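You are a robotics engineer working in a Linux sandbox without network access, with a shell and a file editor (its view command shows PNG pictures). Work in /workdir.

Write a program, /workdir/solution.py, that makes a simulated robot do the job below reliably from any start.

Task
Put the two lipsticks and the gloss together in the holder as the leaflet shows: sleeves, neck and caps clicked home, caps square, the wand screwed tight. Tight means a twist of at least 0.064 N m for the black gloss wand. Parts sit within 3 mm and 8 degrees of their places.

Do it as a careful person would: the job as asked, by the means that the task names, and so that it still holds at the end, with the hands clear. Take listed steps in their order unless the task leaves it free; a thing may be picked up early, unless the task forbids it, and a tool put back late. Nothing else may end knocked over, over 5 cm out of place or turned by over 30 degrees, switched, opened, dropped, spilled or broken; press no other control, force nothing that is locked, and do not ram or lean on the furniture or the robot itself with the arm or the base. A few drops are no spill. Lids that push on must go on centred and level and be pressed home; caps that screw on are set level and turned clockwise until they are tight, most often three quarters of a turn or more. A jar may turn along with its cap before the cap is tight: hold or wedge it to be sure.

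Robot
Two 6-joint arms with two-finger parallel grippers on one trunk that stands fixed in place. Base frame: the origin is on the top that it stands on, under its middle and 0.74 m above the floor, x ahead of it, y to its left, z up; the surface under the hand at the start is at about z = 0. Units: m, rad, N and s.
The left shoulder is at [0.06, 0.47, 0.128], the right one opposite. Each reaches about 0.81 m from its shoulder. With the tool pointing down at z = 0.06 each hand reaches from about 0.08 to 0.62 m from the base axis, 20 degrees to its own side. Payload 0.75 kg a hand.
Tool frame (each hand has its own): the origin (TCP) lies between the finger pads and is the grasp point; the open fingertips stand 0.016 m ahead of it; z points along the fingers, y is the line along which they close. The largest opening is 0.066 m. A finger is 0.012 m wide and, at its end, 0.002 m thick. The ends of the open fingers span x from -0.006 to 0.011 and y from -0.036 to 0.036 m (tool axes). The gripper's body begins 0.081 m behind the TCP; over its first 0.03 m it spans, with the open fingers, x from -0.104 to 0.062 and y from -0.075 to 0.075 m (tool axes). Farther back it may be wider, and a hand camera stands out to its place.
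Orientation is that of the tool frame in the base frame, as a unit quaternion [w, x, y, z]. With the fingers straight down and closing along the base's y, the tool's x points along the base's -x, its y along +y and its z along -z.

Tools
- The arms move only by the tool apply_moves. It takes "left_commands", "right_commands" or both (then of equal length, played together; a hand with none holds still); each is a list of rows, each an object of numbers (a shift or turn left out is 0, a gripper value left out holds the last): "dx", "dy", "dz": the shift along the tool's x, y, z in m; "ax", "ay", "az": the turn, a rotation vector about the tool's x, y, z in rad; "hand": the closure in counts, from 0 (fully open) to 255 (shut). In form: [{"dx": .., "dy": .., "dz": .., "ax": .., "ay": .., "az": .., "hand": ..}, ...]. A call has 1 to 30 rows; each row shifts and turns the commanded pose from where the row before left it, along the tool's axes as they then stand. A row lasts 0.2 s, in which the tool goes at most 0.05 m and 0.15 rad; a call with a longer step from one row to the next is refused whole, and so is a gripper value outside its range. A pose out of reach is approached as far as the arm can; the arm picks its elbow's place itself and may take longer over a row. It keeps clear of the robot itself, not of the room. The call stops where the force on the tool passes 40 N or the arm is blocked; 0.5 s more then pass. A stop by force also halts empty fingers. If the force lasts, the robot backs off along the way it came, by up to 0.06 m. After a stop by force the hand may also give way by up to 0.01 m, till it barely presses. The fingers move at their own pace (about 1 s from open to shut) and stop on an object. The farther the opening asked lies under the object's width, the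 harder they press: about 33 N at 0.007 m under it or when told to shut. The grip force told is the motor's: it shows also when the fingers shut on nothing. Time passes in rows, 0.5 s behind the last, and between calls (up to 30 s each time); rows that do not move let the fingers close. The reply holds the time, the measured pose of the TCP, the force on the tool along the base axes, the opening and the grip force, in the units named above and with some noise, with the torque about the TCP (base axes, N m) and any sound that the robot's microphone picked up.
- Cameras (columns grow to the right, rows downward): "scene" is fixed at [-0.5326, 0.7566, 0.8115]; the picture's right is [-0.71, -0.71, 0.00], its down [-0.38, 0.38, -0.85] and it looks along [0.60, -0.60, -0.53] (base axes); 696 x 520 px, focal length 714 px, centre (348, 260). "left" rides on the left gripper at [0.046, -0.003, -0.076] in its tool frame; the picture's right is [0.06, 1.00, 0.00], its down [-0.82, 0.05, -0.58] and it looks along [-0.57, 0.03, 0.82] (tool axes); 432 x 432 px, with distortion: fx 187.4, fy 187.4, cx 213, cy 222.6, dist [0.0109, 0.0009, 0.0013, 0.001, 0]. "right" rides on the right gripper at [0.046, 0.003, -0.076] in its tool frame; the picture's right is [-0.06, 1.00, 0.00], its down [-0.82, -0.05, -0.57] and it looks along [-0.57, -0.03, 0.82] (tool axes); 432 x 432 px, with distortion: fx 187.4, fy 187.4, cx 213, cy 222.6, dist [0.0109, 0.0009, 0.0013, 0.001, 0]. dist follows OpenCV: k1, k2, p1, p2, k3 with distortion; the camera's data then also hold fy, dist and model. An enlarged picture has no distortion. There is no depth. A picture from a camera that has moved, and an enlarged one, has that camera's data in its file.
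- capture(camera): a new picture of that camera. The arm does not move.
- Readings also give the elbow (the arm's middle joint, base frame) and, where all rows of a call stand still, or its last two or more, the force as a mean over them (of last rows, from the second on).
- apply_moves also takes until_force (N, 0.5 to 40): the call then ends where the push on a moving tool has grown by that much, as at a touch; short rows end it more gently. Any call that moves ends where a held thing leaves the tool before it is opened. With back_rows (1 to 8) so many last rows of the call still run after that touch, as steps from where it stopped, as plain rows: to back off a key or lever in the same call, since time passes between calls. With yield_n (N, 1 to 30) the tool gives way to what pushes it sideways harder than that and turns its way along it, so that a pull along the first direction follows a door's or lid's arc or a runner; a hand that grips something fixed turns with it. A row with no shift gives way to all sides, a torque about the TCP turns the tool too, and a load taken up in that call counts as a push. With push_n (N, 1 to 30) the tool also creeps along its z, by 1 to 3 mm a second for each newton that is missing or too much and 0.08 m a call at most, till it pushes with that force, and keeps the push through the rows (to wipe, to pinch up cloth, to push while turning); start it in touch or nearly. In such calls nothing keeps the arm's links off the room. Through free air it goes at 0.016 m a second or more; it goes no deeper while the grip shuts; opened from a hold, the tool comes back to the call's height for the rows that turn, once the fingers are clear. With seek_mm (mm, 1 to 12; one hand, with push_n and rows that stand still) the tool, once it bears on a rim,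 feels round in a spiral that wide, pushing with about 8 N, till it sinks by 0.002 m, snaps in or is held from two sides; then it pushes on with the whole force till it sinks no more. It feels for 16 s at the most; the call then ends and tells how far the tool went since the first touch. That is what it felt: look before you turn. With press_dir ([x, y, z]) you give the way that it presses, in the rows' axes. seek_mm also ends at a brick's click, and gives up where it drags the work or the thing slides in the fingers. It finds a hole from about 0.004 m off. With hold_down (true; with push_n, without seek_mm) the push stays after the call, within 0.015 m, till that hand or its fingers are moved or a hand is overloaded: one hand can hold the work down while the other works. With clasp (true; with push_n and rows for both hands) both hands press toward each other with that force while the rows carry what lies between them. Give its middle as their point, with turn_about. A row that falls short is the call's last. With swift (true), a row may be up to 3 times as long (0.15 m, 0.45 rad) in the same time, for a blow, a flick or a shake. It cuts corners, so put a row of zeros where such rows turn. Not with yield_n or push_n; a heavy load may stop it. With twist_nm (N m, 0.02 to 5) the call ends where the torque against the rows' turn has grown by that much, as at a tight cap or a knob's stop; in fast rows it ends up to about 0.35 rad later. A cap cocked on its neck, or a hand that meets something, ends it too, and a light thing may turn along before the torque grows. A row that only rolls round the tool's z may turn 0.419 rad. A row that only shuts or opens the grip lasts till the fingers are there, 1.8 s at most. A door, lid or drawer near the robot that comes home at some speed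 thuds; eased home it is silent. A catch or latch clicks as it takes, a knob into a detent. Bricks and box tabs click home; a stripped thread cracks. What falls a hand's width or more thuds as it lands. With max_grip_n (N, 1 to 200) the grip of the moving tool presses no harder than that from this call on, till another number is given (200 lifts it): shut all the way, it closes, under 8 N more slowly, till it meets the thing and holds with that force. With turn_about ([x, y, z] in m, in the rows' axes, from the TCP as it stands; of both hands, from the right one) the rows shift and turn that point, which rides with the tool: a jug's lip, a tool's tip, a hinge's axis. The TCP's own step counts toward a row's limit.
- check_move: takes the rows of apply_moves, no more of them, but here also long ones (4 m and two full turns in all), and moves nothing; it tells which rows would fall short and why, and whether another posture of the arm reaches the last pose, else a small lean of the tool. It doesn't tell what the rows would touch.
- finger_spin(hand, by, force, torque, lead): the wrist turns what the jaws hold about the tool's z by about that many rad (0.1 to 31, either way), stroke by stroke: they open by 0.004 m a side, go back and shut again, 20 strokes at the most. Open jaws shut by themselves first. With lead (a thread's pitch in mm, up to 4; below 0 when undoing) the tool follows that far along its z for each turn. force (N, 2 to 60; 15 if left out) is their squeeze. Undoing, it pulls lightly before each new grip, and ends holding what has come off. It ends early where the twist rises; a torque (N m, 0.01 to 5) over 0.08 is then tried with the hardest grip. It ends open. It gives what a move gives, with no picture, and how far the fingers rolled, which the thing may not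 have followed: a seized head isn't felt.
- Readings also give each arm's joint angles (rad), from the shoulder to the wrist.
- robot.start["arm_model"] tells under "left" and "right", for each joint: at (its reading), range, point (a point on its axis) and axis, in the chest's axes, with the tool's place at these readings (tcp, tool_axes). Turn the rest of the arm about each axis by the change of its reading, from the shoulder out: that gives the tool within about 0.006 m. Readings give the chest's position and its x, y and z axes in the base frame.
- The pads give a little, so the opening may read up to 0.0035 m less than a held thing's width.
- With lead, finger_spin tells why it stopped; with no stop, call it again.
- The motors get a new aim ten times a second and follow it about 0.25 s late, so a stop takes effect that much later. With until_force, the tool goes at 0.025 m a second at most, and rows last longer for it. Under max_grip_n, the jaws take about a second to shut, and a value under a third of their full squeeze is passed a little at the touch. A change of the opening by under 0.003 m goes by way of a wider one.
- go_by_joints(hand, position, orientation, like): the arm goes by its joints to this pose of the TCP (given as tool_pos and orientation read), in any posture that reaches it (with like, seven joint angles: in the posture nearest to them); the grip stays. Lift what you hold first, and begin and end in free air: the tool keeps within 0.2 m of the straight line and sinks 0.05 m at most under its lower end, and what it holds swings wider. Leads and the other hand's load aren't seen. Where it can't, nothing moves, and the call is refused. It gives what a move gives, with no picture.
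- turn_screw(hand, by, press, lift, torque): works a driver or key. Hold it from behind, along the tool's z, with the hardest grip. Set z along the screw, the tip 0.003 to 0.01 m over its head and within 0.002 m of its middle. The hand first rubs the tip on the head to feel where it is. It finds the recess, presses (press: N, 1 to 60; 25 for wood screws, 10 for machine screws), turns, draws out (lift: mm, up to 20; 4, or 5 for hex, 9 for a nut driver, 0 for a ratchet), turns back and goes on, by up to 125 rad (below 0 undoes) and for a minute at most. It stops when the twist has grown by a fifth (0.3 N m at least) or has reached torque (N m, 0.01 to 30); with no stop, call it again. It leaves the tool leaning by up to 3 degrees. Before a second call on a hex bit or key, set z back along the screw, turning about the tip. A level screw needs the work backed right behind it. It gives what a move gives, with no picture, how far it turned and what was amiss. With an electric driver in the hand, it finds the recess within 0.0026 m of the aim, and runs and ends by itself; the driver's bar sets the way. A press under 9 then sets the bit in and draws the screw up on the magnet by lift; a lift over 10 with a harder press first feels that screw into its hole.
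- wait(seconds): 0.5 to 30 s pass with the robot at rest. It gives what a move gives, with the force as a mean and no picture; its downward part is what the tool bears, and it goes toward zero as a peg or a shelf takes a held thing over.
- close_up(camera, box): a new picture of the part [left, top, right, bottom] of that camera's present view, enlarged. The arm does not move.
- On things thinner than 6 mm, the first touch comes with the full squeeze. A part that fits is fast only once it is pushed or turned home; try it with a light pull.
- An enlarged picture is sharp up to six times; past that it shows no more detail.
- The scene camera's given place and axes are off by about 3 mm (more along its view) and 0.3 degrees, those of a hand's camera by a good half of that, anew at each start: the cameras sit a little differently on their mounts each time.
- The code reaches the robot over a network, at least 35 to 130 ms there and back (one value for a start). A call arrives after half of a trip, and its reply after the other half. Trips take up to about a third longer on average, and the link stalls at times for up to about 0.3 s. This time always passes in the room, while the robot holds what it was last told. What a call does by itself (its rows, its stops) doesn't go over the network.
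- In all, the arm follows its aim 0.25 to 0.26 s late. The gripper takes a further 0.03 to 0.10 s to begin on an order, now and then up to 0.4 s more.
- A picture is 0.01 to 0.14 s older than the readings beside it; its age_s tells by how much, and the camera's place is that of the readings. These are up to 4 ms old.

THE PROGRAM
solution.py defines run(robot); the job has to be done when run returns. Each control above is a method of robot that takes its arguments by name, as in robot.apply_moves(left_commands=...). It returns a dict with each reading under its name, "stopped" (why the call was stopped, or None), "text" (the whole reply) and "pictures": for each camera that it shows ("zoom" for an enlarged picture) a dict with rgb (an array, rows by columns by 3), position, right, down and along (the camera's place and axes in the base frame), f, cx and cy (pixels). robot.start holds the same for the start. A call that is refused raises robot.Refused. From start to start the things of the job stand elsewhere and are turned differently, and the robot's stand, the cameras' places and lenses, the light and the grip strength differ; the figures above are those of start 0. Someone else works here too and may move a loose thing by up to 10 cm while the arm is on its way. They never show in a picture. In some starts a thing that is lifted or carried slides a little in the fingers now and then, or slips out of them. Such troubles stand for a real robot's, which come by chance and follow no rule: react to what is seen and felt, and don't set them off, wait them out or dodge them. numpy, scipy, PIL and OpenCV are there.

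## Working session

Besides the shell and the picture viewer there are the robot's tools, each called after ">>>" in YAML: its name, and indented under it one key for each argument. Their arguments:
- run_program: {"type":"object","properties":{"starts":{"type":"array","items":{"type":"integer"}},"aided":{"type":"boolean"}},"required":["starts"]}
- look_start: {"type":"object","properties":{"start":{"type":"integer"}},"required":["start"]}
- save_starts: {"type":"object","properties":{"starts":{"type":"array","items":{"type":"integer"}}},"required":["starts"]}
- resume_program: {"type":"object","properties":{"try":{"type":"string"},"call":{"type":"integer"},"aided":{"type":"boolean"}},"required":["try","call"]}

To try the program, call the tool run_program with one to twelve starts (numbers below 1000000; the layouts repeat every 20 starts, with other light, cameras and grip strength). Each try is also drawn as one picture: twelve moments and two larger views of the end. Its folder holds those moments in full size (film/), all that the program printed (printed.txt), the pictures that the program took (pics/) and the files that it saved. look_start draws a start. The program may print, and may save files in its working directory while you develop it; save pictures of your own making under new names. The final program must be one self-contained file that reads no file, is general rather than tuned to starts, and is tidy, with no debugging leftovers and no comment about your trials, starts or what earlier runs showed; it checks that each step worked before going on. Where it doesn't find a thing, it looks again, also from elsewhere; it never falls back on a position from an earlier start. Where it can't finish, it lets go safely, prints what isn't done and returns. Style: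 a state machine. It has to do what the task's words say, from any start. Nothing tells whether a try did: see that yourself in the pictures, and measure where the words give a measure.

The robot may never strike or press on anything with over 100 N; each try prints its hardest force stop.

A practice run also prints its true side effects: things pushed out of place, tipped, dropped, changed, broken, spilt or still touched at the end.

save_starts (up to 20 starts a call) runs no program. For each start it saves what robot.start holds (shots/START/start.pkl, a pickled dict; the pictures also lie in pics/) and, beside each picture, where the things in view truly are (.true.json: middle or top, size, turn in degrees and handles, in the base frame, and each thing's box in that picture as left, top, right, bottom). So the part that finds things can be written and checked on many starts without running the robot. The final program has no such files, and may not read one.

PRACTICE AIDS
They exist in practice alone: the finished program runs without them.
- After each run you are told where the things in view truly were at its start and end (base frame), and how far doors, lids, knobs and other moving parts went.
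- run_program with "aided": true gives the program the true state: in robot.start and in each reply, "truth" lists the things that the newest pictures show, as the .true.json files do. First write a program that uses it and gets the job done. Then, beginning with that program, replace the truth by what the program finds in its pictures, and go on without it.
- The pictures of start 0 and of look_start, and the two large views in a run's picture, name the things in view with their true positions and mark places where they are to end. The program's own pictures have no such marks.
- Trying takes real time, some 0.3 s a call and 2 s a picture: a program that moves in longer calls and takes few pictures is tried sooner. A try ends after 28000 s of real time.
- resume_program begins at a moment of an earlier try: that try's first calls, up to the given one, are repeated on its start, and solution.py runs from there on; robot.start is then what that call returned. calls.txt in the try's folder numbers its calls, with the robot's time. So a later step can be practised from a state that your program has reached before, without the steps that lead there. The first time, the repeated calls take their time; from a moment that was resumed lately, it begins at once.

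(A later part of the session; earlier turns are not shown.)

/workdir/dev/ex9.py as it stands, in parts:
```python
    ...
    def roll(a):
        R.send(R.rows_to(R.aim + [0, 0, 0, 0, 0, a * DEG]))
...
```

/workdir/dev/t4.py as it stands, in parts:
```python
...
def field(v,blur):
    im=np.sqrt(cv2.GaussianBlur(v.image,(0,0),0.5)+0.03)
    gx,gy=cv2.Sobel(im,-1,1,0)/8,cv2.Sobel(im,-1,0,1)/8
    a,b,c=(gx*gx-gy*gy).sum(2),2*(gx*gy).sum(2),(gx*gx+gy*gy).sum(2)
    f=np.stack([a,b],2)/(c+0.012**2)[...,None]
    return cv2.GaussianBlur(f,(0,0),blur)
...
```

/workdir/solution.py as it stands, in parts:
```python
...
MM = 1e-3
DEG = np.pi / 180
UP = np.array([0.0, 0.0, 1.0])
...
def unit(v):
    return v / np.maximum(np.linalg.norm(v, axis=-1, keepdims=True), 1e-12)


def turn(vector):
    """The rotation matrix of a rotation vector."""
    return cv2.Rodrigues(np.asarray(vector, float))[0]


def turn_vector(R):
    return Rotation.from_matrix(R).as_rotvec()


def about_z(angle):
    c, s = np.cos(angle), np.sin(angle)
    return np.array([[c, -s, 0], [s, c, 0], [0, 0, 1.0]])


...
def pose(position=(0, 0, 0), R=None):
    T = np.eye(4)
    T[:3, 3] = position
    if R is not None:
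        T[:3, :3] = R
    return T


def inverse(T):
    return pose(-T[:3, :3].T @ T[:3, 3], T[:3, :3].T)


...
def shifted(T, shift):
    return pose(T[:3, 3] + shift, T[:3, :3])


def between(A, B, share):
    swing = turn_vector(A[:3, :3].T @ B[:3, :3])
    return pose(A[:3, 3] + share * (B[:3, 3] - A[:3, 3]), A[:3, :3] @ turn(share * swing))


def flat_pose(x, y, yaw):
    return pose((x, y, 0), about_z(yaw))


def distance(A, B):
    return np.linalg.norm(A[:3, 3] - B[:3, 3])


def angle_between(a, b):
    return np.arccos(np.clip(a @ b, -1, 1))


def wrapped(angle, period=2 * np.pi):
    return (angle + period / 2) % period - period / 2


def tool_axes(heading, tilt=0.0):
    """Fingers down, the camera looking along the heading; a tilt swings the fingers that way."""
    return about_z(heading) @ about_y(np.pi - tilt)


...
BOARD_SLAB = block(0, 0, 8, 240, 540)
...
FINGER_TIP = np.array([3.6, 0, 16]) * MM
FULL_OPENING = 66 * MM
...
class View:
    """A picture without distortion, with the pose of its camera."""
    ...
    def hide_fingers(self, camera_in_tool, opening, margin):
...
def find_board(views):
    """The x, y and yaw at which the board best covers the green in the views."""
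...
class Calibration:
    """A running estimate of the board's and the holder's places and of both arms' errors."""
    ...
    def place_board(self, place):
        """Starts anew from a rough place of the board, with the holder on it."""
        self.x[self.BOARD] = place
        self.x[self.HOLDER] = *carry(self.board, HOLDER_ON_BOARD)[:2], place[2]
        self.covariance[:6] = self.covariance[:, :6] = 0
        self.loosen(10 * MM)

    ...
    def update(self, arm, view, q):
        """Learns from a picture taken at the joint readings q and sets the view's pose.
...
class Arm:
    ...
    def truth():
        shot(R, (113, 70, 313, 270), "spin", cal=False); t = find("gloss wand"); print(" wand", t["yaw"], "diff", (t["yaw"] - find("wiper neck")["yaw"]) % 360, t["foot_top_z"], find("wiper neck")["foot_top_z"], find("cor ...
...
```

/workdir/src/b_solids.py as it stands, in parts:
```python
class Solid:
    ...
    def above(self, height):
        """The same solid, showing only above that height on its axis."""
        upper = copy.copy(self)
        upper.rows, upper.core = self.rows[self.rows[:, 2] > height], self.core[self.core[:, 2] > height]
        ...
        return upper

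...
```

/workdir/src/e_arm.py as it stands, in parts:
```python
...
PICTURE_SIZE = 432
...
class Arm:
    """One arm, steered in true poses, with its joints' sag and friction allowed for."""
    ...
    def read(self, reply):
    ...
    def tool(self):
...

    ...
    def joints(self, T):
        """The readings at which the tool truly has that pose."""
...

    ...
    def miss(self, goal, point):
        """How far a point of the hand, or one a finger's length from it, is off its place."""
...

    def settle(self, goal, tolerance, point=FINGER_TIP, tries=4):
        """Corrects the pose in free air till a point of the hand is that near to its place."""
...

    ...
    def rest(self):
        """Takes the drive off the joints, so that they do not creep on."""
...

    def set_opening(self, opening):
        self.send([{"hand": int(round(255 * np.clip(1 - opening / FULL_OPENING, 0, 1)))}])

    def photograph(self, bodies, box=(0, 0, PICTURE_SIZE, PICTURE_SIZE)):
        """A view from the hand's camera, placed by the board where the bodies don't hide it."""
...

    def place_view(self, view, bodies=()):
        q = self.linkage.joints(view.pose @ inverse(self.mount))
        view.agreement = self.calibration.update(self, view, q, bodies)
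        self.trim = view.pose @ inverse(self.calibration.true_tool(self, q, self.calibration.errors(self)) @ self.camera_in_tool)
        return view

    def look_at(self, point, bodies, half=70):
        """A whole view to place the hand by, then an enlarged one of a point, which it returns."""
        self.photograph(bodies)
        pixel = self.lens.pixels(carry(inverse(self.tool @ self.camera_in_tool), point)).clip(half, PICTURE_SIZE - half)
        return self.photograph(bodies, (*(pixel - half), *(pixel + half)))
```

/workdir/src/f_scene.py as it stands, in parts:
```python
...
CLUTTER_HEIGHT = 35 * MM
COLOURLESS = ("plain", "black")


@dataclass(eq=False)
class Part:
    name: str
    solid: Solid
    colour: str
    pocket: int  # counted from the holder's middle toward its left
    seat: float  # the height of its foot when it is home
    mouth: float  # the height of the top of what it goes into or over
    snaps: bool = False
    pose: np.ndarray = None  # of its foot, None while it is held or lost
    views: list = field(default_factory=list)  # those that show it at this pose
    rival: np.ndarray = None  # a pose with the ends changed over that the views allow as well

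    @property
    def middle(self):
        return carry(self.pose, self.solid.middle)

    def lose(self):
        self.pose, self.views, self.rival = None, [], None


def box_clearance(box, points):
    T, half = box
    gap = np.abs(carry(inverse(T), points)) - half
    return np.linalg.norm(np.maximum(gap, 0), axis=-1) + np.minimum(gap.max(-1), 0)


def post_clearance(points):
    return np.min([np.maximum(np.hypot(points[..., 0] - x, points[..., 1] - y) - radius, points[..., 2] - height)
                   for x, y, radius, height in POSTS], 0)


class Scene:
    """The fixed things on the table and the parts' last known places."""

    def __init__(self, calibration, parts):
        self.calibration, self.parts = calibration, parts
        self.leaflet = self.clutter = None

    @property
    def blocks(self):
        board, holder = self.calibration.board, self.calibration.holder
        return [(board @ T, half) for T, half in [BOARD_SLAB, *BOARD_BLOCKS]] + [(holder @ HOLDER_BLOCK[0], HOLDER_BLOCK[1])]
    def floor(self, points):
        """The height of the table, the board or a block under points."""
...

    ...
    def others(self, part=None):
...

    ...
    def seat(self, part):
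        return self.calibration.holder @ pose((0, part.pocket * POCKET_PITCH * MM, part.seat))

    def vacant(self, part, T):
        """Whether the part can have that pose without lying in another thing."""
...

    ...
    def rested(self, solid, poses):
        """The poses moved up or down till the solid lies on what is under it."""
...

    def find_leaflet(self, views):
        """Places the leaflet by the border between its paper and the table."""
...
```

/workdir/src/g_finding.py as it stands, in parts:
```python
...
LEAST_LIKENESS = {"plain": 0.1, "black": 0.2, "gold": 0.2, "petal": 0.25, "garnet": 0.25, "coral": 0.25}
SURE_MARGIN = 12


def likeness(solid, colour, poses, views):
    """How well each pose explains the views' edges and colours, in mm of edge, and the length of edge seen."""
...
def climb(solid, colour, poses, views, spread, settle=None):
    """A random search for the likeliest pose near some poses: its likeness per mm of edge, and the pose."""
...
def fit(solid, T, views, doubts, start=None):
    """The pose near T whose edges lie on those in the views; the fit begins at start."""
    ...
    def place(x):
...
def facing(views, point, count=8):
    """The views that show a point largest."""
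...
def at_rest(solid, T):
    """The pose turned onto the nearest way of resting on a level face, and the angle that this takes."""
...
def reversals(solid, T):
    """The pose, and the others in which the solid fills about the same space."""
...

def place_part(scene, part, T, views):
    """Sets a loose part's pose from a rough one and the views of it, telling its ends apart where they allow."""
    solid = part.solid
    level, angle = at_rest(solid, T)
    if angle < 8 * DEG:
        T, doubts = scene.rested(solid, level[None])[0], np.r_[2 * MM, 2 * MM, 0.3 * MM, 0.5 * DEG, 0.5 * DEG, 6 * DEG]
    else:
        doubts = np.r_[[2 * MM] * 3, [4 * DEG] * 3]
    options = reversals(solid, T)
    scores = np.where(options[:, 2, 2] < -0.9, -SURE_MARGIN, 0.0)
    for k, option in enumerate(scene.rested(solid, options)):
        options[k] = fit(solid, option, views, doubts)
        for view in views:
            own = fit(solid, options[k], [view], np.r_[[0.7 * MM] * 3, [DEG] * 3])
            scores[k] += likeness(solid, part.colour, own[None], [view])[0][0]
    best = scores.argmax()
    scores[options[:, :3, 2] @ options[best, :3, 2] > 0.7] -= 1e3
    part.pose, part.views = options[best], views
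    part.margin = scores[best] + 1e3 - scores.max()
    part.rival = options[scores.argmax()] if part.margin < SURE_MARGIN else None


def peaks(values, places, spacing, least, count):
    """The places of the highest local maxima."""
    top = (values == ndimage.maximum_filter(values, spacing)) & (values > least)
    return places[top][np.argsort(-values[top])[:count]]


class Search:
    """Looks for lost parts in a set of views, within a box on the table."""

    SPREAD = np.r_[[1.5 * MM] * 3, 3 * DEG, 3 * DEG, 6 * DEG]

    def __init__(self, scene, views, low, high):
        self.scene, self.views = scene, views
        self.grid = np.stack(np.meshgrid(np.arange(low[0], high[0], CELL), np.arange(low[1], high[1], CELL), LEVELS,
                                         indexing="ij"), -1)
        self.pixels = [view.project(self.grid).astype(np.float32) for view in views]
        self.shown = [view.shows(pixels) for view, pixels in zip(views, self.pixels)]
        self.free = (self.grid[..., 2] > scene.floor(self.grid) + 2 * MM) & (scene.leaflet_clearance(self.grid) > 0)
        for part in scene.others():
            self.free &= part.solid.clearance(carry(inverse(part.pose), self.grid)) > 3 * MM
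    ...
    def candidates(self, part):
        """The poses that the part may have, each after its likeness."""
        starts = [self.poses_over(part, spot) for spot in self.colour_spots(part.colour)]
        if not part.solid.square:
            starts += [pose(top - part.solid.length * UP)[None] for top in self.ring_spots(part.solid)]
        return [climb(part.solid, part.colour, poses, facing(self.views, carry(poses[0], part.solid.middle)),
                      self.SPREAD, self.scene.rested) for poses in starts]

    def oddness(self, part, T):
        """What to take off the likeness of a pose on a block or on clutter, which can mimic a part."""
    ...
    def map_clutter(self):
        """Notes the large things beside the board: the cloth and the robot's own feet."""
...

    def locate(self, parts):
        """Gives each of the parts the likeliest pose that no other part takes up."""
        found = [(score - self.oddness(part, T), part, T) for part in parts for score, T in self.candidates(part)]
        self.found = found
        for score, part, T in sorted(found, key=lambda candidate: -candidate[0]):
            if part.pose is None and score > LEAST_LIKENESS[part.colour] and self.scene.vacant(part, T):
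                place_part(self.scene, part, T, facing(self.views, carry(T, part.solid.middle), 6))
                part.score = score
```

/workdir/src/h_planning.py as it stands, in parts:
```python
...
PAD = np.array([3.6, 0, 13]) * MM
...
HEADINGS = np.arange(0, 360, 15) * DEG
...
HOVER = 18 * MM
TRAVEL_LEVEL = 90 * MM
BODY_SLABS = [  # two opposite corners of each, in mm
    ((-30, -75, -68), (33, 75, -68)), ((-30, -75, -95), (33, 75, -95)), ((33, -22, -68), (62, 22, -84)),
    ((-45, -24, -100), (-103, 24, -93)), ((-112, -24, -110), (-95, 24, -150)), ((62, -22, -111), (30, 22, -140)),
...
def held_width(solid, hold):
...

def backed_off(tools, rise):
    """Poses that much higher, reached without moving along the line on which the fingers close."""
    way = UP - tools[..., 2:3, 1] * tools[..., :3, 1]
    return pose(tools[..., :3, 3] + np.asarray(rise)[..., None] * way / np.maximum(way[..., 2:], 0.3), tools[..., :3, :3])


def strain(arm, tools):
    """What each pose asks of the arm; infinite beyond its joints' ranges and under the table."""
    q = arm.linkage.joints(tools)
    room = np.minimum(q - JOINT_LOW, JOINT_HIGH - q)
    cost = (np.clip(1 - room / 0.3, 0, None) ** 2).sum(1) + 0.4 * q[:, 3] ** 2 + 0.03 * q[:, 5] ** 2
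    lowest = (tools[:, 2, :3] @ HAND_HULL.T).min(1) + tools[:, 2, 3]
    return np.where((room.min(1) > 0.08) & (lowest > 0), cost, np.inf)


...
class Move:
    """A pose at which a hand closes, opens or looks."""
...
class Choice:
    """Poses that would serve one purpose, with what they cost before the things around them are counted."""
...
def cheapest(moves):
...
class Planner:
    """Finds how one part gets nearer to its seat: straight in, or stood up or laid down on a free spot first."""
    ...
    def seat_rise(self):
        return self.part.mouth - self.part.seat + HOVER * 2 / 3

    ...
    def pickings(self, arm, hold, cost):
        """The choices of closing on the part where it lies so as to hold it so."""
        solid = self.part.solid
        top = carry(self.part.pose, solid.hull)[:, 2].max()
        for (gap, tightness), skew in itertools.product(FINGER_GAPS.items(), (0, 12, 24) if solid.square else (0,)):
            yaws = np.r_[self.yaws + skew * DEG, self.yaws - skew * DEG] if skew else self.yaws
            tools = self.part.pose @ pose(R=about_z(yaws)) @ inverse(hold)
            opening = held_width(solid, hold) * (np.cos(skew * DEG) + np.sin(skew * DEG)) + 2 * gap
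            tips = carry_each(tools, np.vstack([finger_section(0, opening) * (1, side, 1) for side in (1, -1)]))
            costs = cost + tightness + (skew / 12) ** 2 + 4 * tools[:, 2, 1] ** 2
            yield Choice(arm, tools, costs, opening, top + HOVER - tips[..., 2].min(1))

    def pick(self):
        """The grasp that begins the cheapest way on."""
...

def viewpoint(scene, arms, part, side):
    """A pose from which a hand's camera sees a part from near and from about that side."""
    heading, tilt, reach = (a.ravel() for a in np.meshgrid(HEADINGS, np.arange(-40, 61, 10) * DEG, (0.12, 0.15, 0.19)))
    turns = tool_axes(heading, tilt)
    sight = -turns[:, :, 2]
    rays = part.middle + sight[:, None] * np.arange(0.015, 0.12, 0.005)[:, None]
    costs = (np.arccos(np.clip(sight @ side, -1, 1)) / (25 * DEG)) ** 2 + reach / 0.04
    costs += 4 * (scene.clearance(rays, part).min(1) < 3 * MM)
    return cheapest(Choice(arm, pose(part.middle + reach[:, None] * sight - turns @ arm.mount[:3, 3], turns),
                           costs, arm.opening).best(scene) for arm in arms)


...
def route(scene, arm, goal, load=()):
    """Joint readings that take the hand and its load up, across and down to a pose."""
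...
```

```bash
cd /workdir && df -h . | tail -1 && du -sh runs data shots && python3 - <<'E'
import re
def sub(path, old, new):
    s=open(path).read(); assert s.count(old)==1,(path,old,s.count(old)); open(path,'w').write(s.replace(old,new))

sub('src/a_geometry.py','import re\nfrom dataclasses','import re\nfrom collections import Counter\nfrom dataclasses')

# ---- scene
sub('src/f_scene.py','''    pocket: int  # counted from the holder's middle toward its left
    seat: float  # the height of its foot when it is home
    mouth: float  # the height of the top of what it goes into or over
    snaps: bool = False
    pose: np.ndarray = None  # of its foot, None while it is held or lost
    views: list = field(default_factory=list)  # those that show it at this pose
    rival: np.ndarray = None  # a pose with the ends changed over that the views allow as well

    @property
    def middle(self):
        return carry(self.pose, self.solid.middle)

    def lose(self):
        self.pose, self.views, self.rival = None, [], None
''','''    pocket: int  # counted from the holder's middle toward its left
    pose: np.ndarray = None  # of its foot, None while it is held or lost
    views: list = field(default_factory=list)  # those that show it at this pose
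    rival: np.ndarray = None  # a pose with the ends changed over that the views allow as well
    socket: np.ndarray = None  # the pose of the socket that it stands in, if any

    @property
    def middle(self):
        return carry(self.pose, self.solid.middle)

    @property
    def hull(self):
        return carry(self.pose, self.solid.hull)

    @property
    def depth(self):
        """How far it goes into or over what is under it."""
        return SEATS[self.solid][1] * MM

    @property
    def showing(self):
        """What shows of it in its socket."""
        return self.solid if self.solid is CAP else self.solid.above(self.depth)

    def put(self, T, socket=None):
        self.pose, self.views, self.rival, self.socket = T, [], None, socket


def leaflet_parts():
    """The parts, in the leaflet's order."""
    return [Part("garnet case", CASE, "garnet", 1), Part("petal case", CASE, "petal", 0),
            Part("gloss tube", TUBE, "coral", -1),
            Part("gold sleeve", SLEEVE, "gold", 1), Part("silver sleeve", SLEEVE, "plain", 0),
            Part("garnet bullet", BULLET, "garnet", 1), Part("petal bullet", BULLET, "petal", 0),
            Part("garnet cap", CAP, "garnet", 1), Part("petal cap", CAP, "petal", 0),
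            Part("wiper neck", NECK, "plain", -1), Part("gloss wand", WAND, "black", -1)]
''')
sub('src/f_scene.py','''COLOURLESS = ("plain", "black")
''','''COLOURLESS = ("plain", "black")
SEATS = {  # in mm: the height of a part's foot in its seat, and how far it goes down to get there
    CASE: (18, 12), TUBE: (18, 12), SLEEVE: (24, 18), BULLET: (52, 20), CAP: (42, 46), NECK: (76, 8), WAND: (38, 60)}
CLICKING = (SLEEVE, CAP, NECK)
WAND_STAND = pose(np.array([80, -215, 16]) * MM)
''')
sub('src/f_scene.py','''        self.leaflet = self.clutter = None
''','''        self.leaflet = None
        self.clutter = np.zeros(2), np.ones((1, 1))
''')
sub('src/f_scene.py','POCKET_PITCH * MM, part.seat))','POCKET_PITCH * MM, SEATS[part.solid][0] * MM))')

# ---- finding
s=open('src/g_finding.py').read()
a=s.index('def place_part('); b=s.index('def peaks(')
s=s[:a]+'''def levelled(scene, solid, T):
    """A loose solid's pose, set level if it nearly is, and the doubts about it."""
    level, angle = at_rest(solid, T)
    if angle > 8 * DEG:
        return T, np.r_[[2 * MM] * 3, [4 * DEG] * 3]
    return scene.rested(solid, level[None])[0], np.r_[2 * MM, 2 * MM, 0.3 * MM, 0.5 * DEG, 0.5 * DEG, 6 * DEG]


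def place_part(scene, part, T, views):
    """Sets a loose part's pose from a rough one and the views of it, telling its ends apart where they allow."""
    solid = part.solid
    T, doubts = levelled(scene, solid, T)
    options = reversals(solid, T)
    scores = np.where(options[:, 2, 2] < -0.9, -SURE_MARGIN, 0.0)
    for k, option in enumerate(scene.rested(solid, options)):
        options[k] = fit(solid, option, views, doubts)
        for view in views:
            own = fit(solid, options[k], [view], np.r_[[0.7 * MM] * 3, [DEG] * 3])
            scores[k] += likeness(solid, part.colour, own[None], [view])[0][0]
    best = scores.argmax()
    rivals = np.where(options[:, :3, 2] @ options[best, :3, 2] < 0.7, scores, -np.inf)
    part.pose, part.views = options[best], views
    part.margin = scores[best] - rivals.max()
    part.rival = options[rivals.argmax()] if part.margin < SURE_MARGIN else None


def in_socket(part, socket, views):
    """The likeness and the pose of a part that stands in a socket or on its mouth."""
    solid, spins = part.showing, HEADINGS[::2] if part.solid.slant else [0]
    poses = np.array([socket @ pose(z * UP, about_z(spin)) for z in np.arange(-4 * MM, part.depth + MM, MM) for spin in spins])
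    score, T = climb(solid, part.colour, poses, views, SPREAD * (0.2, 0.2, 0.4, 0.1, 0.1, 0.5))
    upright = pose((*socket[:2, 3], T[2, 3]), about_z(np.arctan2(T[1, 0], T[0, 0])))
    return score, fit(solid, upright, views, np.r_[0.4 * MM, 0.4 * MM, 4 * MM, 0.4 * DEG, 0.4 * DEG, 5 * DEG], T)


def refind(scene, part, view):
    """Corrects a part's pose by a view from near; false if the view does not show it about there."""
    if part.socket is None:
        score, T = climb(part.solid, part.colour, part.pose[None], [view], SPREAD, scene.rested)
        level, doubts = levelled(scene, part.solid, between(part.pose, T, 0.5))
        T = fit(part.solid, level, [view], doubts, T)
    else:
        score, T = in_socket(part, part.socket, [view])
    shift = np.linalg.norm((carry(T, part.solid.middle) - part.middle)[:2])
    part.pose, part.score = T, score
    return score > LEAST_LIKENESS[part.colour] and shift < 5 * MM


def seen_hold(part, hold, view, camera_in_tool):
    """The part's pose in the tool frame as a view of it between the pads shows it."""
    view = copy.copy(view)
    view.pose = camera_in_tool
    doubts = np.r_[1.5 * MM, 0.2 * MM, 1.0 * MM, 0.5 * DEG, 3 * DEG, 0.5 * DEG]
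    kept = fit(part.solid, hold, [view], doubts)
    tilts = np.outer(np.arange(-40, 41, 2) * DEG, (0, 1, 0))
    swung = np.array([pose(PAD, turn(tilt)) @ pose(-PAD) @ hold for tilt in tilts])
    _, slid = climb(part.solid, part.colour, swung, [view], np.r_[2 * MM, 0, 3 * MM, 0, 2 * DEG, 0])
    slid = fit(part.solid, slid, [view], doubts * (2, 1, 4, 1, 2, 1))
    scores, lengths = likeness(part.solid, part.colour, np.array([kept, slid]), [view])
    part.holds = kept, slid, scores, lengths
    return slid if scores[1] > scores[0] + 0.15 * lengths[0] else kept


'''+s[b:]
s=s.replace('''    SPREAD = np.r_[[1.5 * MM] * 3, 3 * DEG, 3 * DEG, 6 * DEG]

''','').replace('self.SPREAD','SPREAD').replace('SURE_MARGIN = 12\n','SURE_MARGIN = 12\nSPREAD = np.r_[[1.5 * MM] * 3, 3 * DEG, 3 * DEG, 6 * DEG]\n')
a=s.index('    def locate(')
s=s[:a]+'''    def locate(self, parts):
        """Gives each of the parts the likeliest pose that no other part takes up; the first may be in its seat."""
        found = [(score - self.oddness(part, T), T, part, None) for part in parts for score, T in self.candidates(part)]
        for part in parts[:1]:
            seat = self.scene.seat(part)
            found.append((*in_socket(part, seat, facing(self.views, carry(seat, part.solid.middle))), part, seat))
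        self.found = found
        for score, T, part, socket in sorted(found, key=lambda candidate: -candidate[0]):
            if part.pose is None and score > LEAST_LIKENESS[part.colour]:
                part.score = score
                if socket is not None:
                    part.put(T, socket)
                elif self.scene.vacant(part, T):
                    place_part(self.scene, part, T, facing(self.views, carry(T, part.solid.middle), 6))
'''
open('src/g_finding.py','w').write(s)

# ---- planning
sub('src/h_planning.py','return self.part.mouth - self.part.seat + HOVER * 2 / 3','return self.part.depth + HOVER * 2 / 3')
sub('src/h_planning.py','top = carry(self.part.pose, solid.hull)[:, 2].max()','top = self.part.hull[:, 2].max()')
sub('src/h_planning.py','''def backed_off(''','''def spun_like(solid, T, model):
    """The pose turned about the solid's axis toward the model, as far as the solid's symmetry allows."""
    M = T[:3, :3].T @ model[:3, :3]
    spin = np.arctan2(M[1, 0] - M[0, 1], M[0, 0] + M[1, 1])
    return T @ pose(R=about_z(spin - solid.square * wrapped(spin, np.pi / 2)))


def squared(solid, hold):
    """The hold once the pads have centred the part and laid it flat between them."""
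    pinch = carry(inverse(hold), PAD)[2] * UP
    axis = unit(hold[:3, 2] * (1, 0, 1))
    flat = pose(R=np.stack([np.cross((0, 1, 0), axis), (0, 1, 0), axis], 1))
    R = spun_like(solid, flat, hold)[:3, :3]
    return pose(carry(hold, pinch) * (1, 0, 1) - R @ pinch, R)


def backed_off(''')
sub('src/h_planning.py','''    return np.where((room.min(1) > 0.08) & (lowest > 0), cost, np.inf)''','''    return np.where((room.min(1) > 0.08) & (lowest > 0) & (arm.side * tools[:, 1, 3] > -0.2), cost, np.inf)''')
sub('src/h_planning.py',"infinite beyond its joints' ranges and under the table.","infinite beyond its joints' ranges, under the table and by the other arm.")

# ---- arm
sub('src/e_arm.py','''    def look_at(self, point, bodies, half=70):
        """A whole view to place the hand by, then an enlarged one of a point, which it returns."""
        self.photograph(bodies)
        pixel = self.lens.pixels(carry(inverse(self.tool @ self.camera_in_tool), point)).clip(half, PICTURE_SIZE - half)
        return self.photograph(bodies, (*(pixel - half), *(pixel + half)))''','''    def look_at(self, points, bodies):
        """A whole view to place the hand by, then an enlarged one of some points, which it returns."""
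        self.photograph(bodies)
        pixels = self.lens.pixels(carry(inverse(self.tool @ self.camera_in_tool), points))
        half = int(np.clip(np.ptp(pixels, axis=0).max() / 2 + 20, 60, 120))
        middle = ((pixels.min(0) + pixels.max(0)) // 2).clip(half, PICTURE_SIZE - half)
        return self.photograph(bodies, (*(middle - half), *(middle + half)))''')
sub('src/e_arm.py','''        view.agreement = self.calibration.update(self, view, q, bodies)
''','''        view.agreement = self.calibration.update(self, view, q, bodies)
        view.board = self.calibration.board
''')
E
cat > src/z_job.py <<'E'


# ---------------------------------------------------------------------------- the job

SURVEY = (  # the camera's x and y from the board's middle, and its heading, for the left hand
    (-0.14, 0.17, 0), (0.0, 0.17, 0), (-0.05, 0.18, -90), (-0.05, 0.37, -90), (-0.30, 0.19, 0))
WIDER_SURVEY = ((-0.12, 0.35, 0), (0.05, 0.35, 0), (-0.05, 0.25, 90), (-0.17, 0.22, -130))
SURVEY_HEIGHT = 0.3
SURVEY_BOXES = ((0, 0, 228, 228), (204, 0, 432, 228))
PATIENCE = 14  # how often a state may come up for one part
PLAY = 2.5 * MM  # how far above its seat a part may seem to be
SNUG = 4.5 * MM  # within this of its seat, what holds a part up is its catch
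THREAD_TURN, THREAD_TRAVEL, THREAD_PITCH = 12.3, 4 * MM, 2
TIGHT = 0.08  # N m


class Job:
    """The state machine. Each state is a method that returns the next one."""

    def __init__(self, robot):
        self.robot = robot
        self.calibration = Calibration()
        self.arms = [Arm(robot, name, self.calibration) for name in ("right", "left")]
        self.scene = Scene(self.calibration, leaflet_parts())
        self.todo = list(self.scene.parts)
        self.arm = self.arms[-1]  # the arm at work
        self.move = None  # where its hand closes or opens next
        self.hold = None  # the part's pose in the tool frame while it is held
        self.clicked = False
        self.visits = Counter()

    @property
    def part(self):
        return self.todo[0]

    def run(self):
        state = self.orient
        while state:
            self.visits[state] += 1
            if self.visits[state] > PATIENCE:
                state = self.finish
            try:
                state = state()
            except (Stopped, self.robot.Refused) as trouble:
                print(f"Interrupted: {trouble}")
                state = None if state == self.finish else self.recover
        print(f"Not done: {', '.join(part.name for part in self.todo)}." if self.todo else "The set is together.")

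    # ------------------------------------------------------------------------ states

    def orient(self):
        """Finds the board in the first pictures."""
        views = [arm.lens for arm in self.arms]
        for arm in self.arms:
            arm.lens.hide_fingers(arm.mount, arm.opening, 3 * MM)
        self.calibration.place_board(find_board([*views, View(self.robot.start["pictures"]["scene"])]))
        for arm in self.arms:
            arm.place_view(arm.lens)
        self.scene.leaflet = self.calibration.board @ flat_pose(BOARD_SLAB[1][0] + 15 * MM, 0, 0)
        return self.survey

    def survey(self):
        """Photographs the table from above and finds all parts that are not yet home."""
        wide = self.visits[self.survey] > 1 and self.part.pose is None and self.visits[self.survey] % 2 == 0
        whole, enlarged = [], []
        for arm in self.arms:
            self.use(arm, FULL_OPENING)
            for x, y, heading in SURVEY + WIDER_SURVEY * wide:
                R = tool_axes(arm.side * heading * DEG, 10 * DEG)
                eye = carry(self.calibration.board, (x, arm.side * y, SURVEY_HEIGHT))
                self.travel(pose(eye - R @ arm.mount[:3, 3], R))
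                whole.append(arm.photograph(self.bodies()))
                enlarged += [arm.photograph(self.bodies(), box) for box in SURVEY_BOXES]
        board = self.calibration.board
        for view in whole + enlarged:
            view.pose = board @ inverse(view.board) @ view.pose
        self.scene.find_leaflet(whole + enlarged)
        for part in self.todo:
            part.put(None)
        wand, stand = self.todo[-1], board @ WAND_STAND
        score, T = in_socket(wand, stand, facing(enlarged, stand[:3, 3] + wand.solid.length * UP))
        wand.score = score
        if score > LEAST_LIKENESS[wand.colour]:
            wand.put(T, stand)
        low, high = ((-0.12, -0.52), (0.68, 0.52)) if wide else board[:2, 3] + ((-0.32, -0.42), (0.24, 0.42))
        search = Search(self.scene, enlarged, low, high)
        search.map_clutter()
        search.locate([part for part in self.todo if part.pose is None])
        return self.choose

    def choose(self):
        """Plans the next grasp, once it is known where the next part is and which way round."""
        if not self.todo:
            return self.finish
        if self.part.pose is None:
            return self.survey
        if self.part.rival is not None and self.visits[self.inspect] < 4:
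            return self.inspect
        self.move = Planner(self.scene, self.arms, self.part).pick()
        return self.approach if self.move.arm else self.survey

    def inspect(self):
        """Looks at one end of the part from near."""
        part = self.part
        end = (part.pose, part.rival)[self.visits[self.inspect] % 2][:3, 2] * (1, 1, 0)
        side = unit(end + 0.2 * unit((0, np.sign(part.middle[1]), 0) - part.middle * (1, 0, 0)))
        move = viewpoint(self.scene, self.arms, part, unit(side + 0.7 * UP))
        if move.arm:
            self.use(move.arm)
            self.travel(move.tool)
            view = self.look(part.hull)
            if not refind(self.scene, part, view):
                return self.survey
            place_part(self.scene, part, part.pose, [view, *part.views])
        return self.choose

    def approach(self):
        """Brings the open hand over the part and aims it by a fresh look."""
        part, move = self.part, self.move
        self.use(move.arm, move.opening)
        self.travel(move.hover)
        before = part.pose
        if not refind(self.scene, part, self.look(part.hull)):
            return self.survey
        move.tool = spun_like(part.solid, part.pose, before) @ inverse(before) @ move.tool
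        return self.grasp

    def grasp(self):
        """Closes on the part, checks the width between the pads and lifts."""
        arm, part, move = self.arm, self.part, self.move
        if not self.reach_down(move):
            return self.withdraw
        hold = squared(part.solid, inverse(arm.tool) @ part.pose)
        arm.set_opening(0)
        if not self.grips(hold):
            return self.withdraw
        seated = part.socket is not None and distance(part.socket, self.scene.seat(part)) < PLAY
        rise = (self.scene.floor(part.hull) - part.hull[:, 2]).max() + HOVER
        self.hold, self.origin = hold, part.pose
        part.put(None)
        if seated:
            return self.insert
        arm.move(backed_off(arm.tool, rise))
        return self.carry

    def carry(self):
        """Takes the part over its seat or over a free spot, and looks at how it lies in the hand."""
        arm, part = self.arm, self.part
        move, seating = Planner(self.scene, self.arms, part).place(arm, self.hold)
        if not move.arm:
            move = Move(0, arm, self.origin @ inverse(self.hold), self.move.opening, HOVER)
        self.move, planned = move, self.hold
        self.travel(move.hover)
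        points = np.vstack([carry(arm.tool @ planned, part.solid.hull), carry(move.tool @ planned, part.depth * UP)])
        self.hold = seen_hold(part, planned, self.look(points), arm.camera_in_tool)
        if not self.grips(self.hold):
            return self.recover
        if distance(self.hold, planned) > 4 * MM or angle_between(self.hold[:3, 2], planned[:3, 2]) > 6 * DEG:
            return self.carry
        move.tool = move.tool @ planned @ inverse(self.hold)
        return self.insert if seating else self.set_down

    def set_down(self):
        """Stands or lays the part on the free spot, to take it anew from there."""
        self.lower(self.move.tool, 0)
        self.part.put(self.scene.rested(self.part.solid, (self.move.tool @ self.hold)[None])[0])
        self.release()
        return self.choose if refind(self.scene, self.part, self.look(self.part.hull)) else self.survey

    def insert(self):
        """Lowers the part into its seat and presses it home till it clicks."""
        arm, part = self.arm, self.part
        seat = spun_like(part.solid, self.scene.seat(part), arm.tool @ self.hold)
        self.move.tool, self.move.rise = seat @ inverse(self.hold), part.depth + HOVER * 2 / 3
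        arm.sounds.clear()
        gap = self.lower(self.move.tool, part.depth)
        if gap > SNUG and self.visits[self.insert] % 2 == 0:
            arm.feel_for_hole()
            gap = self.height_over(self.move.tool)
        if gap > SNUG:
            arm.rest()
            arm.move(self.move.hover)
            return self.carry
        for _ in range(7):
            if part.solid in CLICKING and "snap" not in arm.sounds:
                arm.press((arm.tool @ self.hold)[:3, 3], 4)
        self.clicked = arm.sounds[-1:] == ["snap"]
        part.put(seat, seat)
        self.release()
        return self.check

    def check(self):
        """Looks whether the part stands in its seat."""
        part = self.part
        seen = refind(self.scene, part, self.look(part.hull))
        if self.clicked:
            part.put(part.socket, part.socket)
        elif not seen:
            return self.survey
        elif part.solid in CLICKING or part.pose[2, 3] > part.socket[2, 3] + PLAY:
            return self.choose
        return self.screw if part.solid is WAND else self.advance

    def screw(self):
        """Turns the wand clockwise till its twist has risen to the mark three times running."""
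        part = self.part
        self.move = move = screwing_grasp(self.scene, self.arms, part)
        self.use(move.arm, move.opening)
        turned = tight = 0
        for _ in range(12):
            self.travel(move.hover)
            if not refind(self.scene, part, self.look(part.hull)):
                return self.survey
            move.tool[:3, 3] = carry(part.pose, SCREW_GRIP * UP)
            if not self.reach_down(move):
                return self.withdraw
            self.arm.sounds.clear()
            angle, stopped = self.arm.spin(5.0, TIGHT, THREAD_PITCH)
            turned, tight = turned + angle, tight + 1 if stopped else 0
            self.arm.set_opening(move.opening)
            self.arm.move(backed_off(self.arm.tool, move.rise))
            if tight == 3:
                break
        return self.advance

    def advance(self):
        """Goes on to the next part."""
        self.todo.pop(0)
        self.visits.clear()
        self.clicked = False
        return self.choose

    def withdraw(self):
        """Backs off from a grasp that went wrong."""
        self.arm.rest()
        self.arm.set_opening(self.move.opening)
        self.arm.move(self.move.hover)
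        return self.survey if self.visits[self.withdraw] % 2 == 0 else self.choose

    def recover(self):
        """Gets clear after a stop, with the part if it is still in the hand."""
        arm = self.arm
        arm.read(self.robot.wait(seconds=1))
        arm.aim = arm.q.copy()
        if self.hold is not None and not self.grips(self.hold):
            self.hold = None
            arm.set_opening(self.move.opening)
        arm.move(backed_off(arm.tool, 2 * HOVER))
        return self.survey if self.hold is None else self.carry

    def finish(self):
        """Puts back what the hand holds and takes the hands away."""
        if self.hold is not None:
            self.move = Move(0, self.arm, self.origin @ inverse(self.hold), self.move.opening, 4 * HOVER)
            self.travel(self.move.hover)
            self.lower(self.move.tool, 0)
            self.release()
        self.park()

    # ------------------------------------------------------------------------ steps that the states share

    def bodies(self):
        held = [] if self.hold is None else [carry(self.arm.tool @ self.hold, self.part.solid.hull)]
        return held + [part.hull for part in self.scene.others()]

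    def look(self, points):
        return self.arm.look_at(points, self.bodies())

    def travel(self, goal):
        load = () if self.hold is None else carry(self.hold, self.part.solid.hull)
        self.arm.follow(route(self.scene, self.arm, goal, load))

    def park(self):
        self.travel(pose((0.27, 0.45 * self.arm.side, 0.22), tool_axes(0)))

    def use(self, arm, opening=None):
        """Makes an arm the one at work, after the other has made way."""
        if arm is not self.arm:
            self.park()
            self.arm = arm
        if opening is not None and abs(opening - arm.opening) > MM:
            arm.set_opening(opening)

    def reach_down(self, move):
        """Goes from above to a pose with the fingers open; false if something is in the way."""
        self.arm.settle(move.hover, 0.7 * MM)
        self.arm.move(move.tool, step=8 * MM)
        if self.arm.miss(move.tool, PAD) < 4 * MM:
            self.arm.settle(move.tool, 0.5 * MM, PAD, tries=3)
        return self.arm.miss(move.tool, PAD) < 2 * MM

    def grips(self, hold):
        return -2.5 * MM < self.arm.opening - held_width(self.part.solid, hold) < MM

    def height_over(self, goal):
        return (self.arm.tool @ self.hold - goal @ self.hold)[2, 3]

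    def lower(self, goal, depth):
        """Lowers the held part toward a pose of the hand till it meets something; returns the height that is left."""
        arm, foot = self.arm, self.hold[:3, 3]
        start = shifted(goal, min(depth + 5 * MM, self.height_over(goal) + 7 * MM) * UP)
        arm.move(start, step=8 * MM)
        arm.settle(start, 0.3 * MM, foot)
        gap, forces, stalls = self.height_over(goal), [], 0
        while gap > -1.5 * MM and stalls < 2 and "snap" not in arm.sounds:
            step = 2 * MM if gap > depth - 3 * MM or gap < 5 * MM else 4 * MM
            arm.follow([arm.joints(shifted(goal, (gap - step) * UP))])
            gap, before = self.height_over(goal), gap
            forces.append(arm.upward_force)
            stalls = stalls + 1 if before - gap < 0.3 * step else 0
            if forces[-1] > max(forces[:2]) + 5:
                break
        return gap

    def release(self):
        arm = self.arm
        arm.rest()
        arm.set_opening(self.move.opening)
        rise = carry(arm.tool @ self.hold, self.part.solid.hull)[:, 2].max() + HOVER - carry(arm.tool, FINGER_TIP)[2]
        self.hold = None
        arm.move(backed_off(arm.tool, rise))


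def run(robot):
    Job(robot).run()
E
python3 - <<'E'
def sub(path, old, new):
    s=open(path).read(); assert s.count(old)==1,(path,old,s.count(old)); open(path,'w').write(s.replace(old,new))
sub('/workdir/src/e_arm.py','''    def set_opening(self, opening):''','''    def feel_for_hole(self):
        """Feels round on the rim that the held part bears on, and pushes it down where it sinks."""
        self.read(self.robot.apply_moves(**{f"{self.name}_commands": [{"dz": 0}] * 5}, push_n=12, seek_mm=3,
                                         press_dir=(-self.tool[2, :3]).tolist()))
        self.aim = self.q.copy()

    def spin(self, angle, torque, pitch):
        """Screws what is between the pads clockwise; how far the fingers rolled, and whether the twist ended it."""
        self.read(self.robot.finger_spin(hand=self.name, by=angle, force=20, torque=torque, lead=pitch))
        self.aim = self.q.copy()
        rolled = re.search(r"fingers rolled: *(-?[\\d.]+)", self.reply["text"])
        return float(rolled[1]) if rolled else 0.0, "twist" in str(self.reply["stopped"])

    def set_opening(self, opening):''')
sub('/workdir/src/h_planning.py','''def viewpoint(''','''def screwing_grasp(scene, arms, part):
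    """A grasp from straight above, with the wrist's axis on the part's and room for the wrist to roll."""
    tools = pose(carry(part.pose, SCREW_GRIP * UP), tool_axes(HEADINGS))
    return cheapest(Choice(arm, tools, (arm.linkage.sense * arm.linkage.joints(tools)[:, 5] + 1.2) ** 2,
                           part.solid.width + 10 * MM, 2 * HOVER).best(scene) for arm in arms)


def viewpoint(''')
sub('/workdir/src/h_planning.py','TRAVEL_LEVEL = 90 * MM\n','TRAVEL_LEVEL = 90 * MM\nSCREW_GRIP = 86 * MM  # the height of the TCP on the wand\n')
E
cat > dev/trace.py <<'E'


# ---- dev harness
import pickle, time, traceback, sys
np.set_printoptions(precision=1, suppress=True, linewidth=220)
class Tap:
    def __init__(s, robot):
        s.robot, s.start, s.Refused, s.calls, s.truth, s.fresh = robot, robot.start, robot.Refused, [], {}, set()
        s.note(robot.start); s.t = 0
    def note(s, r):
        if r.get("truth"):
            s.fresh = {t["name"] for t in r["truth"]}
            for t in r["truth"]: s.truth[t["name"]] = t
    def __getattr__(s, name):
        def call(**kw):
            try: r = getattr(s.robot, name)(**kw)
            except s.Refused as e:
                s.calls.append((name, kw, str(e))); log("   REFUSED", name, e); raise
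            s.note(r); s.t = r.get("time_s", s.t)
            s.calls.append((name, kw, dict(r, pictures={k: dict(p, rgb=None) for k, p in (r.get("pictures") or {}).items()})))
            if r.get("stopped") or r.get("heard"): log("   #%d" % len(s.calls), name, "stopped:", r.get("stopped"), "heard:", r.get("heard"))
            return r
        return call
LOGF = []
def log(*a):
    if not LOGF: LOGF.append(open("trace.txt", "w"))
    print(*a, file=LOGF[0], flush=True)
def truth_of(job, part):
    tap = job.robot
    ts = [t for n, t in tap.truth.items() if all(w in n for w in part.name.split())]
    b = tap.truth.get("green work board")
    if not ts or not b: return None
    M = job.calibration.board @ inverse(flat_pose(*b["centre"][:2], (b["yaw"] + 90) * DEG))
    return dict(ts[0], centre=carry(M, ts[0]["centre"]), fresh=ts[0]["name"] in tap.fresh)
def versus(job, part, T):
    if T is None: s = "NONE"
    else:
        c = carry(T, part.solid.length / 2 * UP); s = f"{c / MM} tilt {np.arccos(np.clip(T[2, 2], -1, 1)) / DEG:.0f}"
    t = truth_of(job, part)
    if t:
        s += f" | true tilt {t['tilt']}" + ("" if t["fresh"] else " (old)")
        if T is None: s += f" at {t['centre'] / MM}"
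        else:
            d = (c - t["centre"]) / MM; s += f" err {d}" + (" <<<" if np.linalg.norm(d) > 2.5 and t["fresh"] else "")
            if part.solid.square and t["tilt"] < 10: s += f" yaw err {wrapped(np.arctan2(T[1, 0], T[0, 0]) - t['yaw'] * DEG, np.pi / 2) / DEG:.0f} true {wrapped(t['yaw'], 90)}"
    return s
def descr(m):
    if m is None or m.arm is None: return "NO MOVE"
    R = m.tool[:3, :3]; hd = np.arctan2(-R[0, 1], R[1, 1]); tilt = np.arcsin(np.clip(R[:, 2] @ about_z(hd)[:, 0], -1, 1))
    return f"{m.arm.name} c{m.cost:.1f} pad {carry(m.tool, PAD) / MM} hd {hd / DEG:.0f} tilt {tilt / DEG:.0f} roll {np.arcsin(R[2, 1]) / DEG:.0f} op {m.opening / MM:.0f}"
def hdiff(a, b): return f"d{(a[:3, 3] - b[:3, 3]) / MM} r{turn_vector(a[:3, :3] @ b[:3, :3].T) / DEG}"
JOB = []
def wrap_state(name):
    f = getattr(Job, name)
    def g(job):
        part = job.todo[0] if job.todo else None; t0 = time.process_time(); old = job.hold
        log(f"[{len(job.robot.calls)} t{job.robot.t:.0f}] {name} {part.name if part else ''}")
        nxt = f(job)
        if name == "survey":
            for p in job.todo: log("    ", p.name, versus(job, p, p.pose), "score %.2f margin %.0f" % (getattr(p, "score", 0), getattr(p, "margin", 0)), "rival" * (p.rival is not None), "socket" * (p.socket is not None))
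            log("     leaflet", (inverse(job.calibration.board) @ job.scene.leaflet)[:3, 3] / MM, "board", job.calibration.x[:6] * 1000, "cpu %.0f" % (time.process_time() - t0))
        if name == "choose" and nxt == job.approach: log("     pick", descr(job.move))
        if name == "inspect": log("    ", versus(job, part, part.pose), "margin %.0f" % part.margin)
        if name == "grasp": log("     width %.1f" % (job.arm.opening / MM))
        if name == "carry" and job.hold is not None:
            kept, slid, scores, lengths = part.holds
            log("     to", descr(job.move), "| kept", hdiff(kept, old), "slid", hdiff(slid, old), scores, lengths)
            log("     held", versus(job, part, job.arm.tool @ job.hold))
        return nxt
    g.__name__ = name
    setattr(Job, name, g)
for _n in "orient survey choose inspect approach grasp carry set_down insert check screw advance withdraw recover finish".split():
    if hasattr(Job, _n): wrap_state(_n)
_refind = refind
def refind(scene, part, view):
    before = part.middle; ok = _refind(scene, part, view)
    log("     refind", ok, "score %.2f" % part.score, "shift", (part.middle - before) / MM, versus(JOB[0], part, part.pose), "agree", np.array(view.agreement) * 100)
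    return ok
_follow = Arm.follow
def follow(arm, path, learn=True):
    _follow(arm, path, learn)
    caller = sys._getframe(1)
    if caller.f_code.co_name == "lower":
        job = JOB[0]; goal = caller.f_locals["goal"]
        log("        ", (arm.tool @ job.hold - goal @ job.hold)[:3, 3] / MM, arm.reply[arm.name + "_ft_force"])
    elif caller.f_code.co_name in ("settle", "move", "travel"):
        goal = caller.f_locals["goal"]
        log("       ", caller.f_code.co_name, len(path), (carry(arm.tool, PAD) - carry(goal, PAD)) / MM, turn_vector(arm.tool[:3, :3] @ goal[:3, :3].T) / DEG)
Arm.follow = follow
_press = Arm.press
def press(arm, point, force):
    _press(arm, point, force); job = JOB[0]
    log("         press", (arm.tool @ job.hold - job.move.tool @ job.hold)[:3, 3] / MM, arm.reply[arm.name + "_ft_force"])
Arm.press = press
_spin = Arm.spin
def spin(arm, *a):
    r = _spin(arm, *a); log("     spin", r, "q6 %.1f" % arm.q[5], [l for l in arm.reply["text"].split("\n") if l.startswith(("strokes", "heard"))])
    return r
Arm.spin = spin
def run(robot):
    tap = Tap(robot); job = Job(tap); JOB.append(job)
    try: job.run()
    except Exception:
        log(traceback.format_exc()); print(traceback.format_exc()[-700:])
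    for p in job.scene.parts:
        t = truth_of(job, p)
        if t: log("END", p.name, (t["centre"] - carry(job.scene.seat(p), p.solid.length / 2 * UP)) / MM, t["tilt"], t["yaw"])
    log("calls", len(tap.calls), "cpu", time.process_time())
    if not getattr(robot, "replaying", False): pickle.dump(dict(start=robot.start, calls=tap.calls), open("calls.pkl", "wb"))
E
cat > mk.sh <<'E'
#!/bin/bash
# mk.sh [dev files]: builds solution.py
cd /workdir
cat src/[a-z]_*.py "$@" > solution.py
python3 -m py_compile solution.py && wc -l solution.py
E
./mk.sh dev/trace.py; ls runs/020_start218/pics | head -5
```

```text
/dev/vda        252G  2.9G   79G   4% /
834M	runs
215M	data
62M	shots
2011 solution.py
000_left.json
000_left.png
000_right.json
000_right.png
000_scene.json
```

```bash
cd /workdir && sed -i 's/self\.carry\b/self.bring/g; s/def carry(self)/def bring(self)/' src/z_job.py && sed -i 's/grasp carry set_down/grasp bring set_down/; s/name == "carry"/name == "bring"/' dev/trace.py && ./mk.sh dev/trace.py
```

```text
2011 solution.py
```

>>> run_program:
  starts: [202,200]
  aided: true

```text
start 202: the program ran to its end; ended at 881 s after 686 calls; force stops 0; side effects: none; picture: runs/024_start202/film.png
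truly, at the start (base frame, m): garnet lipstick case middle [0.372, 0.2, 0.02], turned 31.0 degrees; garnet lipstick bullet middle [0.37, -0.122, 0.026], turned 139.0 degrees; petal lipstick case middle [0.127, -0.021, 0.012], turned -28.0 degrees; petal lipstick bullet middle [0.153, 0.103, 0.018], turned -139.0 degrees; coral gloss tube middle [0.438, -0.183, 0.033], turned -152.0 degrees; gold twist sleeve middle [0.386, 0.028, 0.032], turned 132.0 degrees; garnet lipstick cap middle [0.353, 0.107, 0.034], turned 89.0 degrees; silver twist sleeve middle [0.161, 0.231, 0.024], turned -112.0 degrees; petal lipstick cap middle [0.32, 0.252, 0.034], turned 81.0 degrees; white wiper neck middle [0.173, -0.062, 0.011], turned -179.0 degrees; black gloss wand middle [0.38, -0.225, 0.06], turned 90.0 degrees; steel lipstick holder middle [0.29, -0.01, 0.019], turned -90.0 degrees; green work board middle [0.3, -0.01, 0.035], turned -90.0 degrees; lip set leaflet middle [0.565, -0.01, 0.133], turned -90.0 degrees; white wash cloth middle [0.255, -0.442, 0.019]
truly, at the end (base frame, m): garnet lipstick case middle [0.29, 0.047, 0.03], turned 0.0 degrees; garnet lipstick bullet middle [0.291, 0.047, 0.07], turned 159.0 degrees; petal lipstick case middle [0.29, -0.011, 0.03], turned -90.0 degrees; coral gloss tube middle [0.29, -0.068, 0.051], turned 180.0 degrees; gold twist sleeve middle [0.29, 0.047, 0.048], turned 129.0 degrees; garnet lipstick cap middle [0.29, 0.047, 0.068], turned 91.0 degrees; petal lipstick cap middle [0.29, -0.011, 0.068], turned 1.0 degrees; white wiper neck middle [0.409, 0.34, 0.008], turned 108.0 degrees; black gloss wand middle [0.38, -0.225, 0.06], turned 90.0 degrees; white wash cloth middle [0.255, -0.442, 0.019]; lilac tray middle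 [0.39, -0.705, 0.018], turned -90.0 degrees; white tray middle [0.075, -0.662, 0.018], turned -90.0 degrees
Not done: wiper neck, gloss wand.

start 200: the program ran to its end; ended at 2518 s after 1732 calls; force stops 0; side effects: none; picture: runs/024_start200/film.png
truly, at the start (base frame, m): garnet lipstick case middle [0.395, 0.019, 0.02], turned -33.0 degrees; garnet lipstick bullet middle [0.441, -0.069, 0.006], turned 90.0 degrees; petal lipstick case middle [0.112, 0.07, 0.012], turned 87.0 degrees; petal lipstick bullet middle [0.191, 0.038, 0.026], turned -68.0 degrees; coral gloss tube middle [0.396, -0.298, 0.033], turned -126.0 degrees; gold twist sleeve middle [0.268, 0.229, 0.032], turned 100.0 degrees; garnet lipstick cap middle [0.322, 0.275, 0.026], turned 13.0 degrees; silver twist sleeve middle [0.125, 0.006, 0.024], turned 162.0 degrees; petal lipstick cap middle [0.158, 0.239, 0.026], turned 1.0 degrees; white wiper neck middle [0.218, -0.058, 0.019], turned -131.0 degrees; black gloss wand middle [0.38, -0.225, 0.06], turned 90.0 degrees; steel lipstick holder middle [0.29, -0.01, 0.019], turned -90.0 degrees; green work board middle [0.3, -0.01, 0.035], turned -90.0 degrees; lip set leaflet middle [0.559, 0.019, 0.133], turned -90.0 degrees; white wash cloth middle [0.255, -0.442, 0.019]
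truly, at the end (base frame, m): garnet lipstick case middle [0.29, 0.048, 0.03], turned -90.0 degrees; garnet lipstick bullet middle [0.29, 0.048, 0.07], turned 151.0 degrees; petal lipstick case middle [0.29, -0.01, 0.03], turned 0.0 degrees; petal lipstick bullet middle [0.29, -0.01, 0.07], turned -79.0 degrees; coral gloss tube middle [0.29, -0.068, 0.051], turned -90.0 degrees; gold twist sleeve middle [0.29, 0.048, 0.048], turned 88.0 degrees; garnet lipstick cap middle [0.29, 0.048, 0.068], turned 1.0 degrees; petal lipstick cap middle [0.29, -0.01, 0.068], turned 0.0 degrees; white wiper neck middle [0.29, -0.068, 0.087], turned -142.0 degrees; black gloss wand middle [0.29, -0.068, 0.078], turned 118.0 degrees; white wash cloth middle [0.255, -0.442, 0.019]; lilac tray middle [0.39, -0.705, 0.018], turned -90.0 degrees; white tray middle [0.075, -0.662, 0.018], turned -90.0 degrees
Not done: gloss wand.
```

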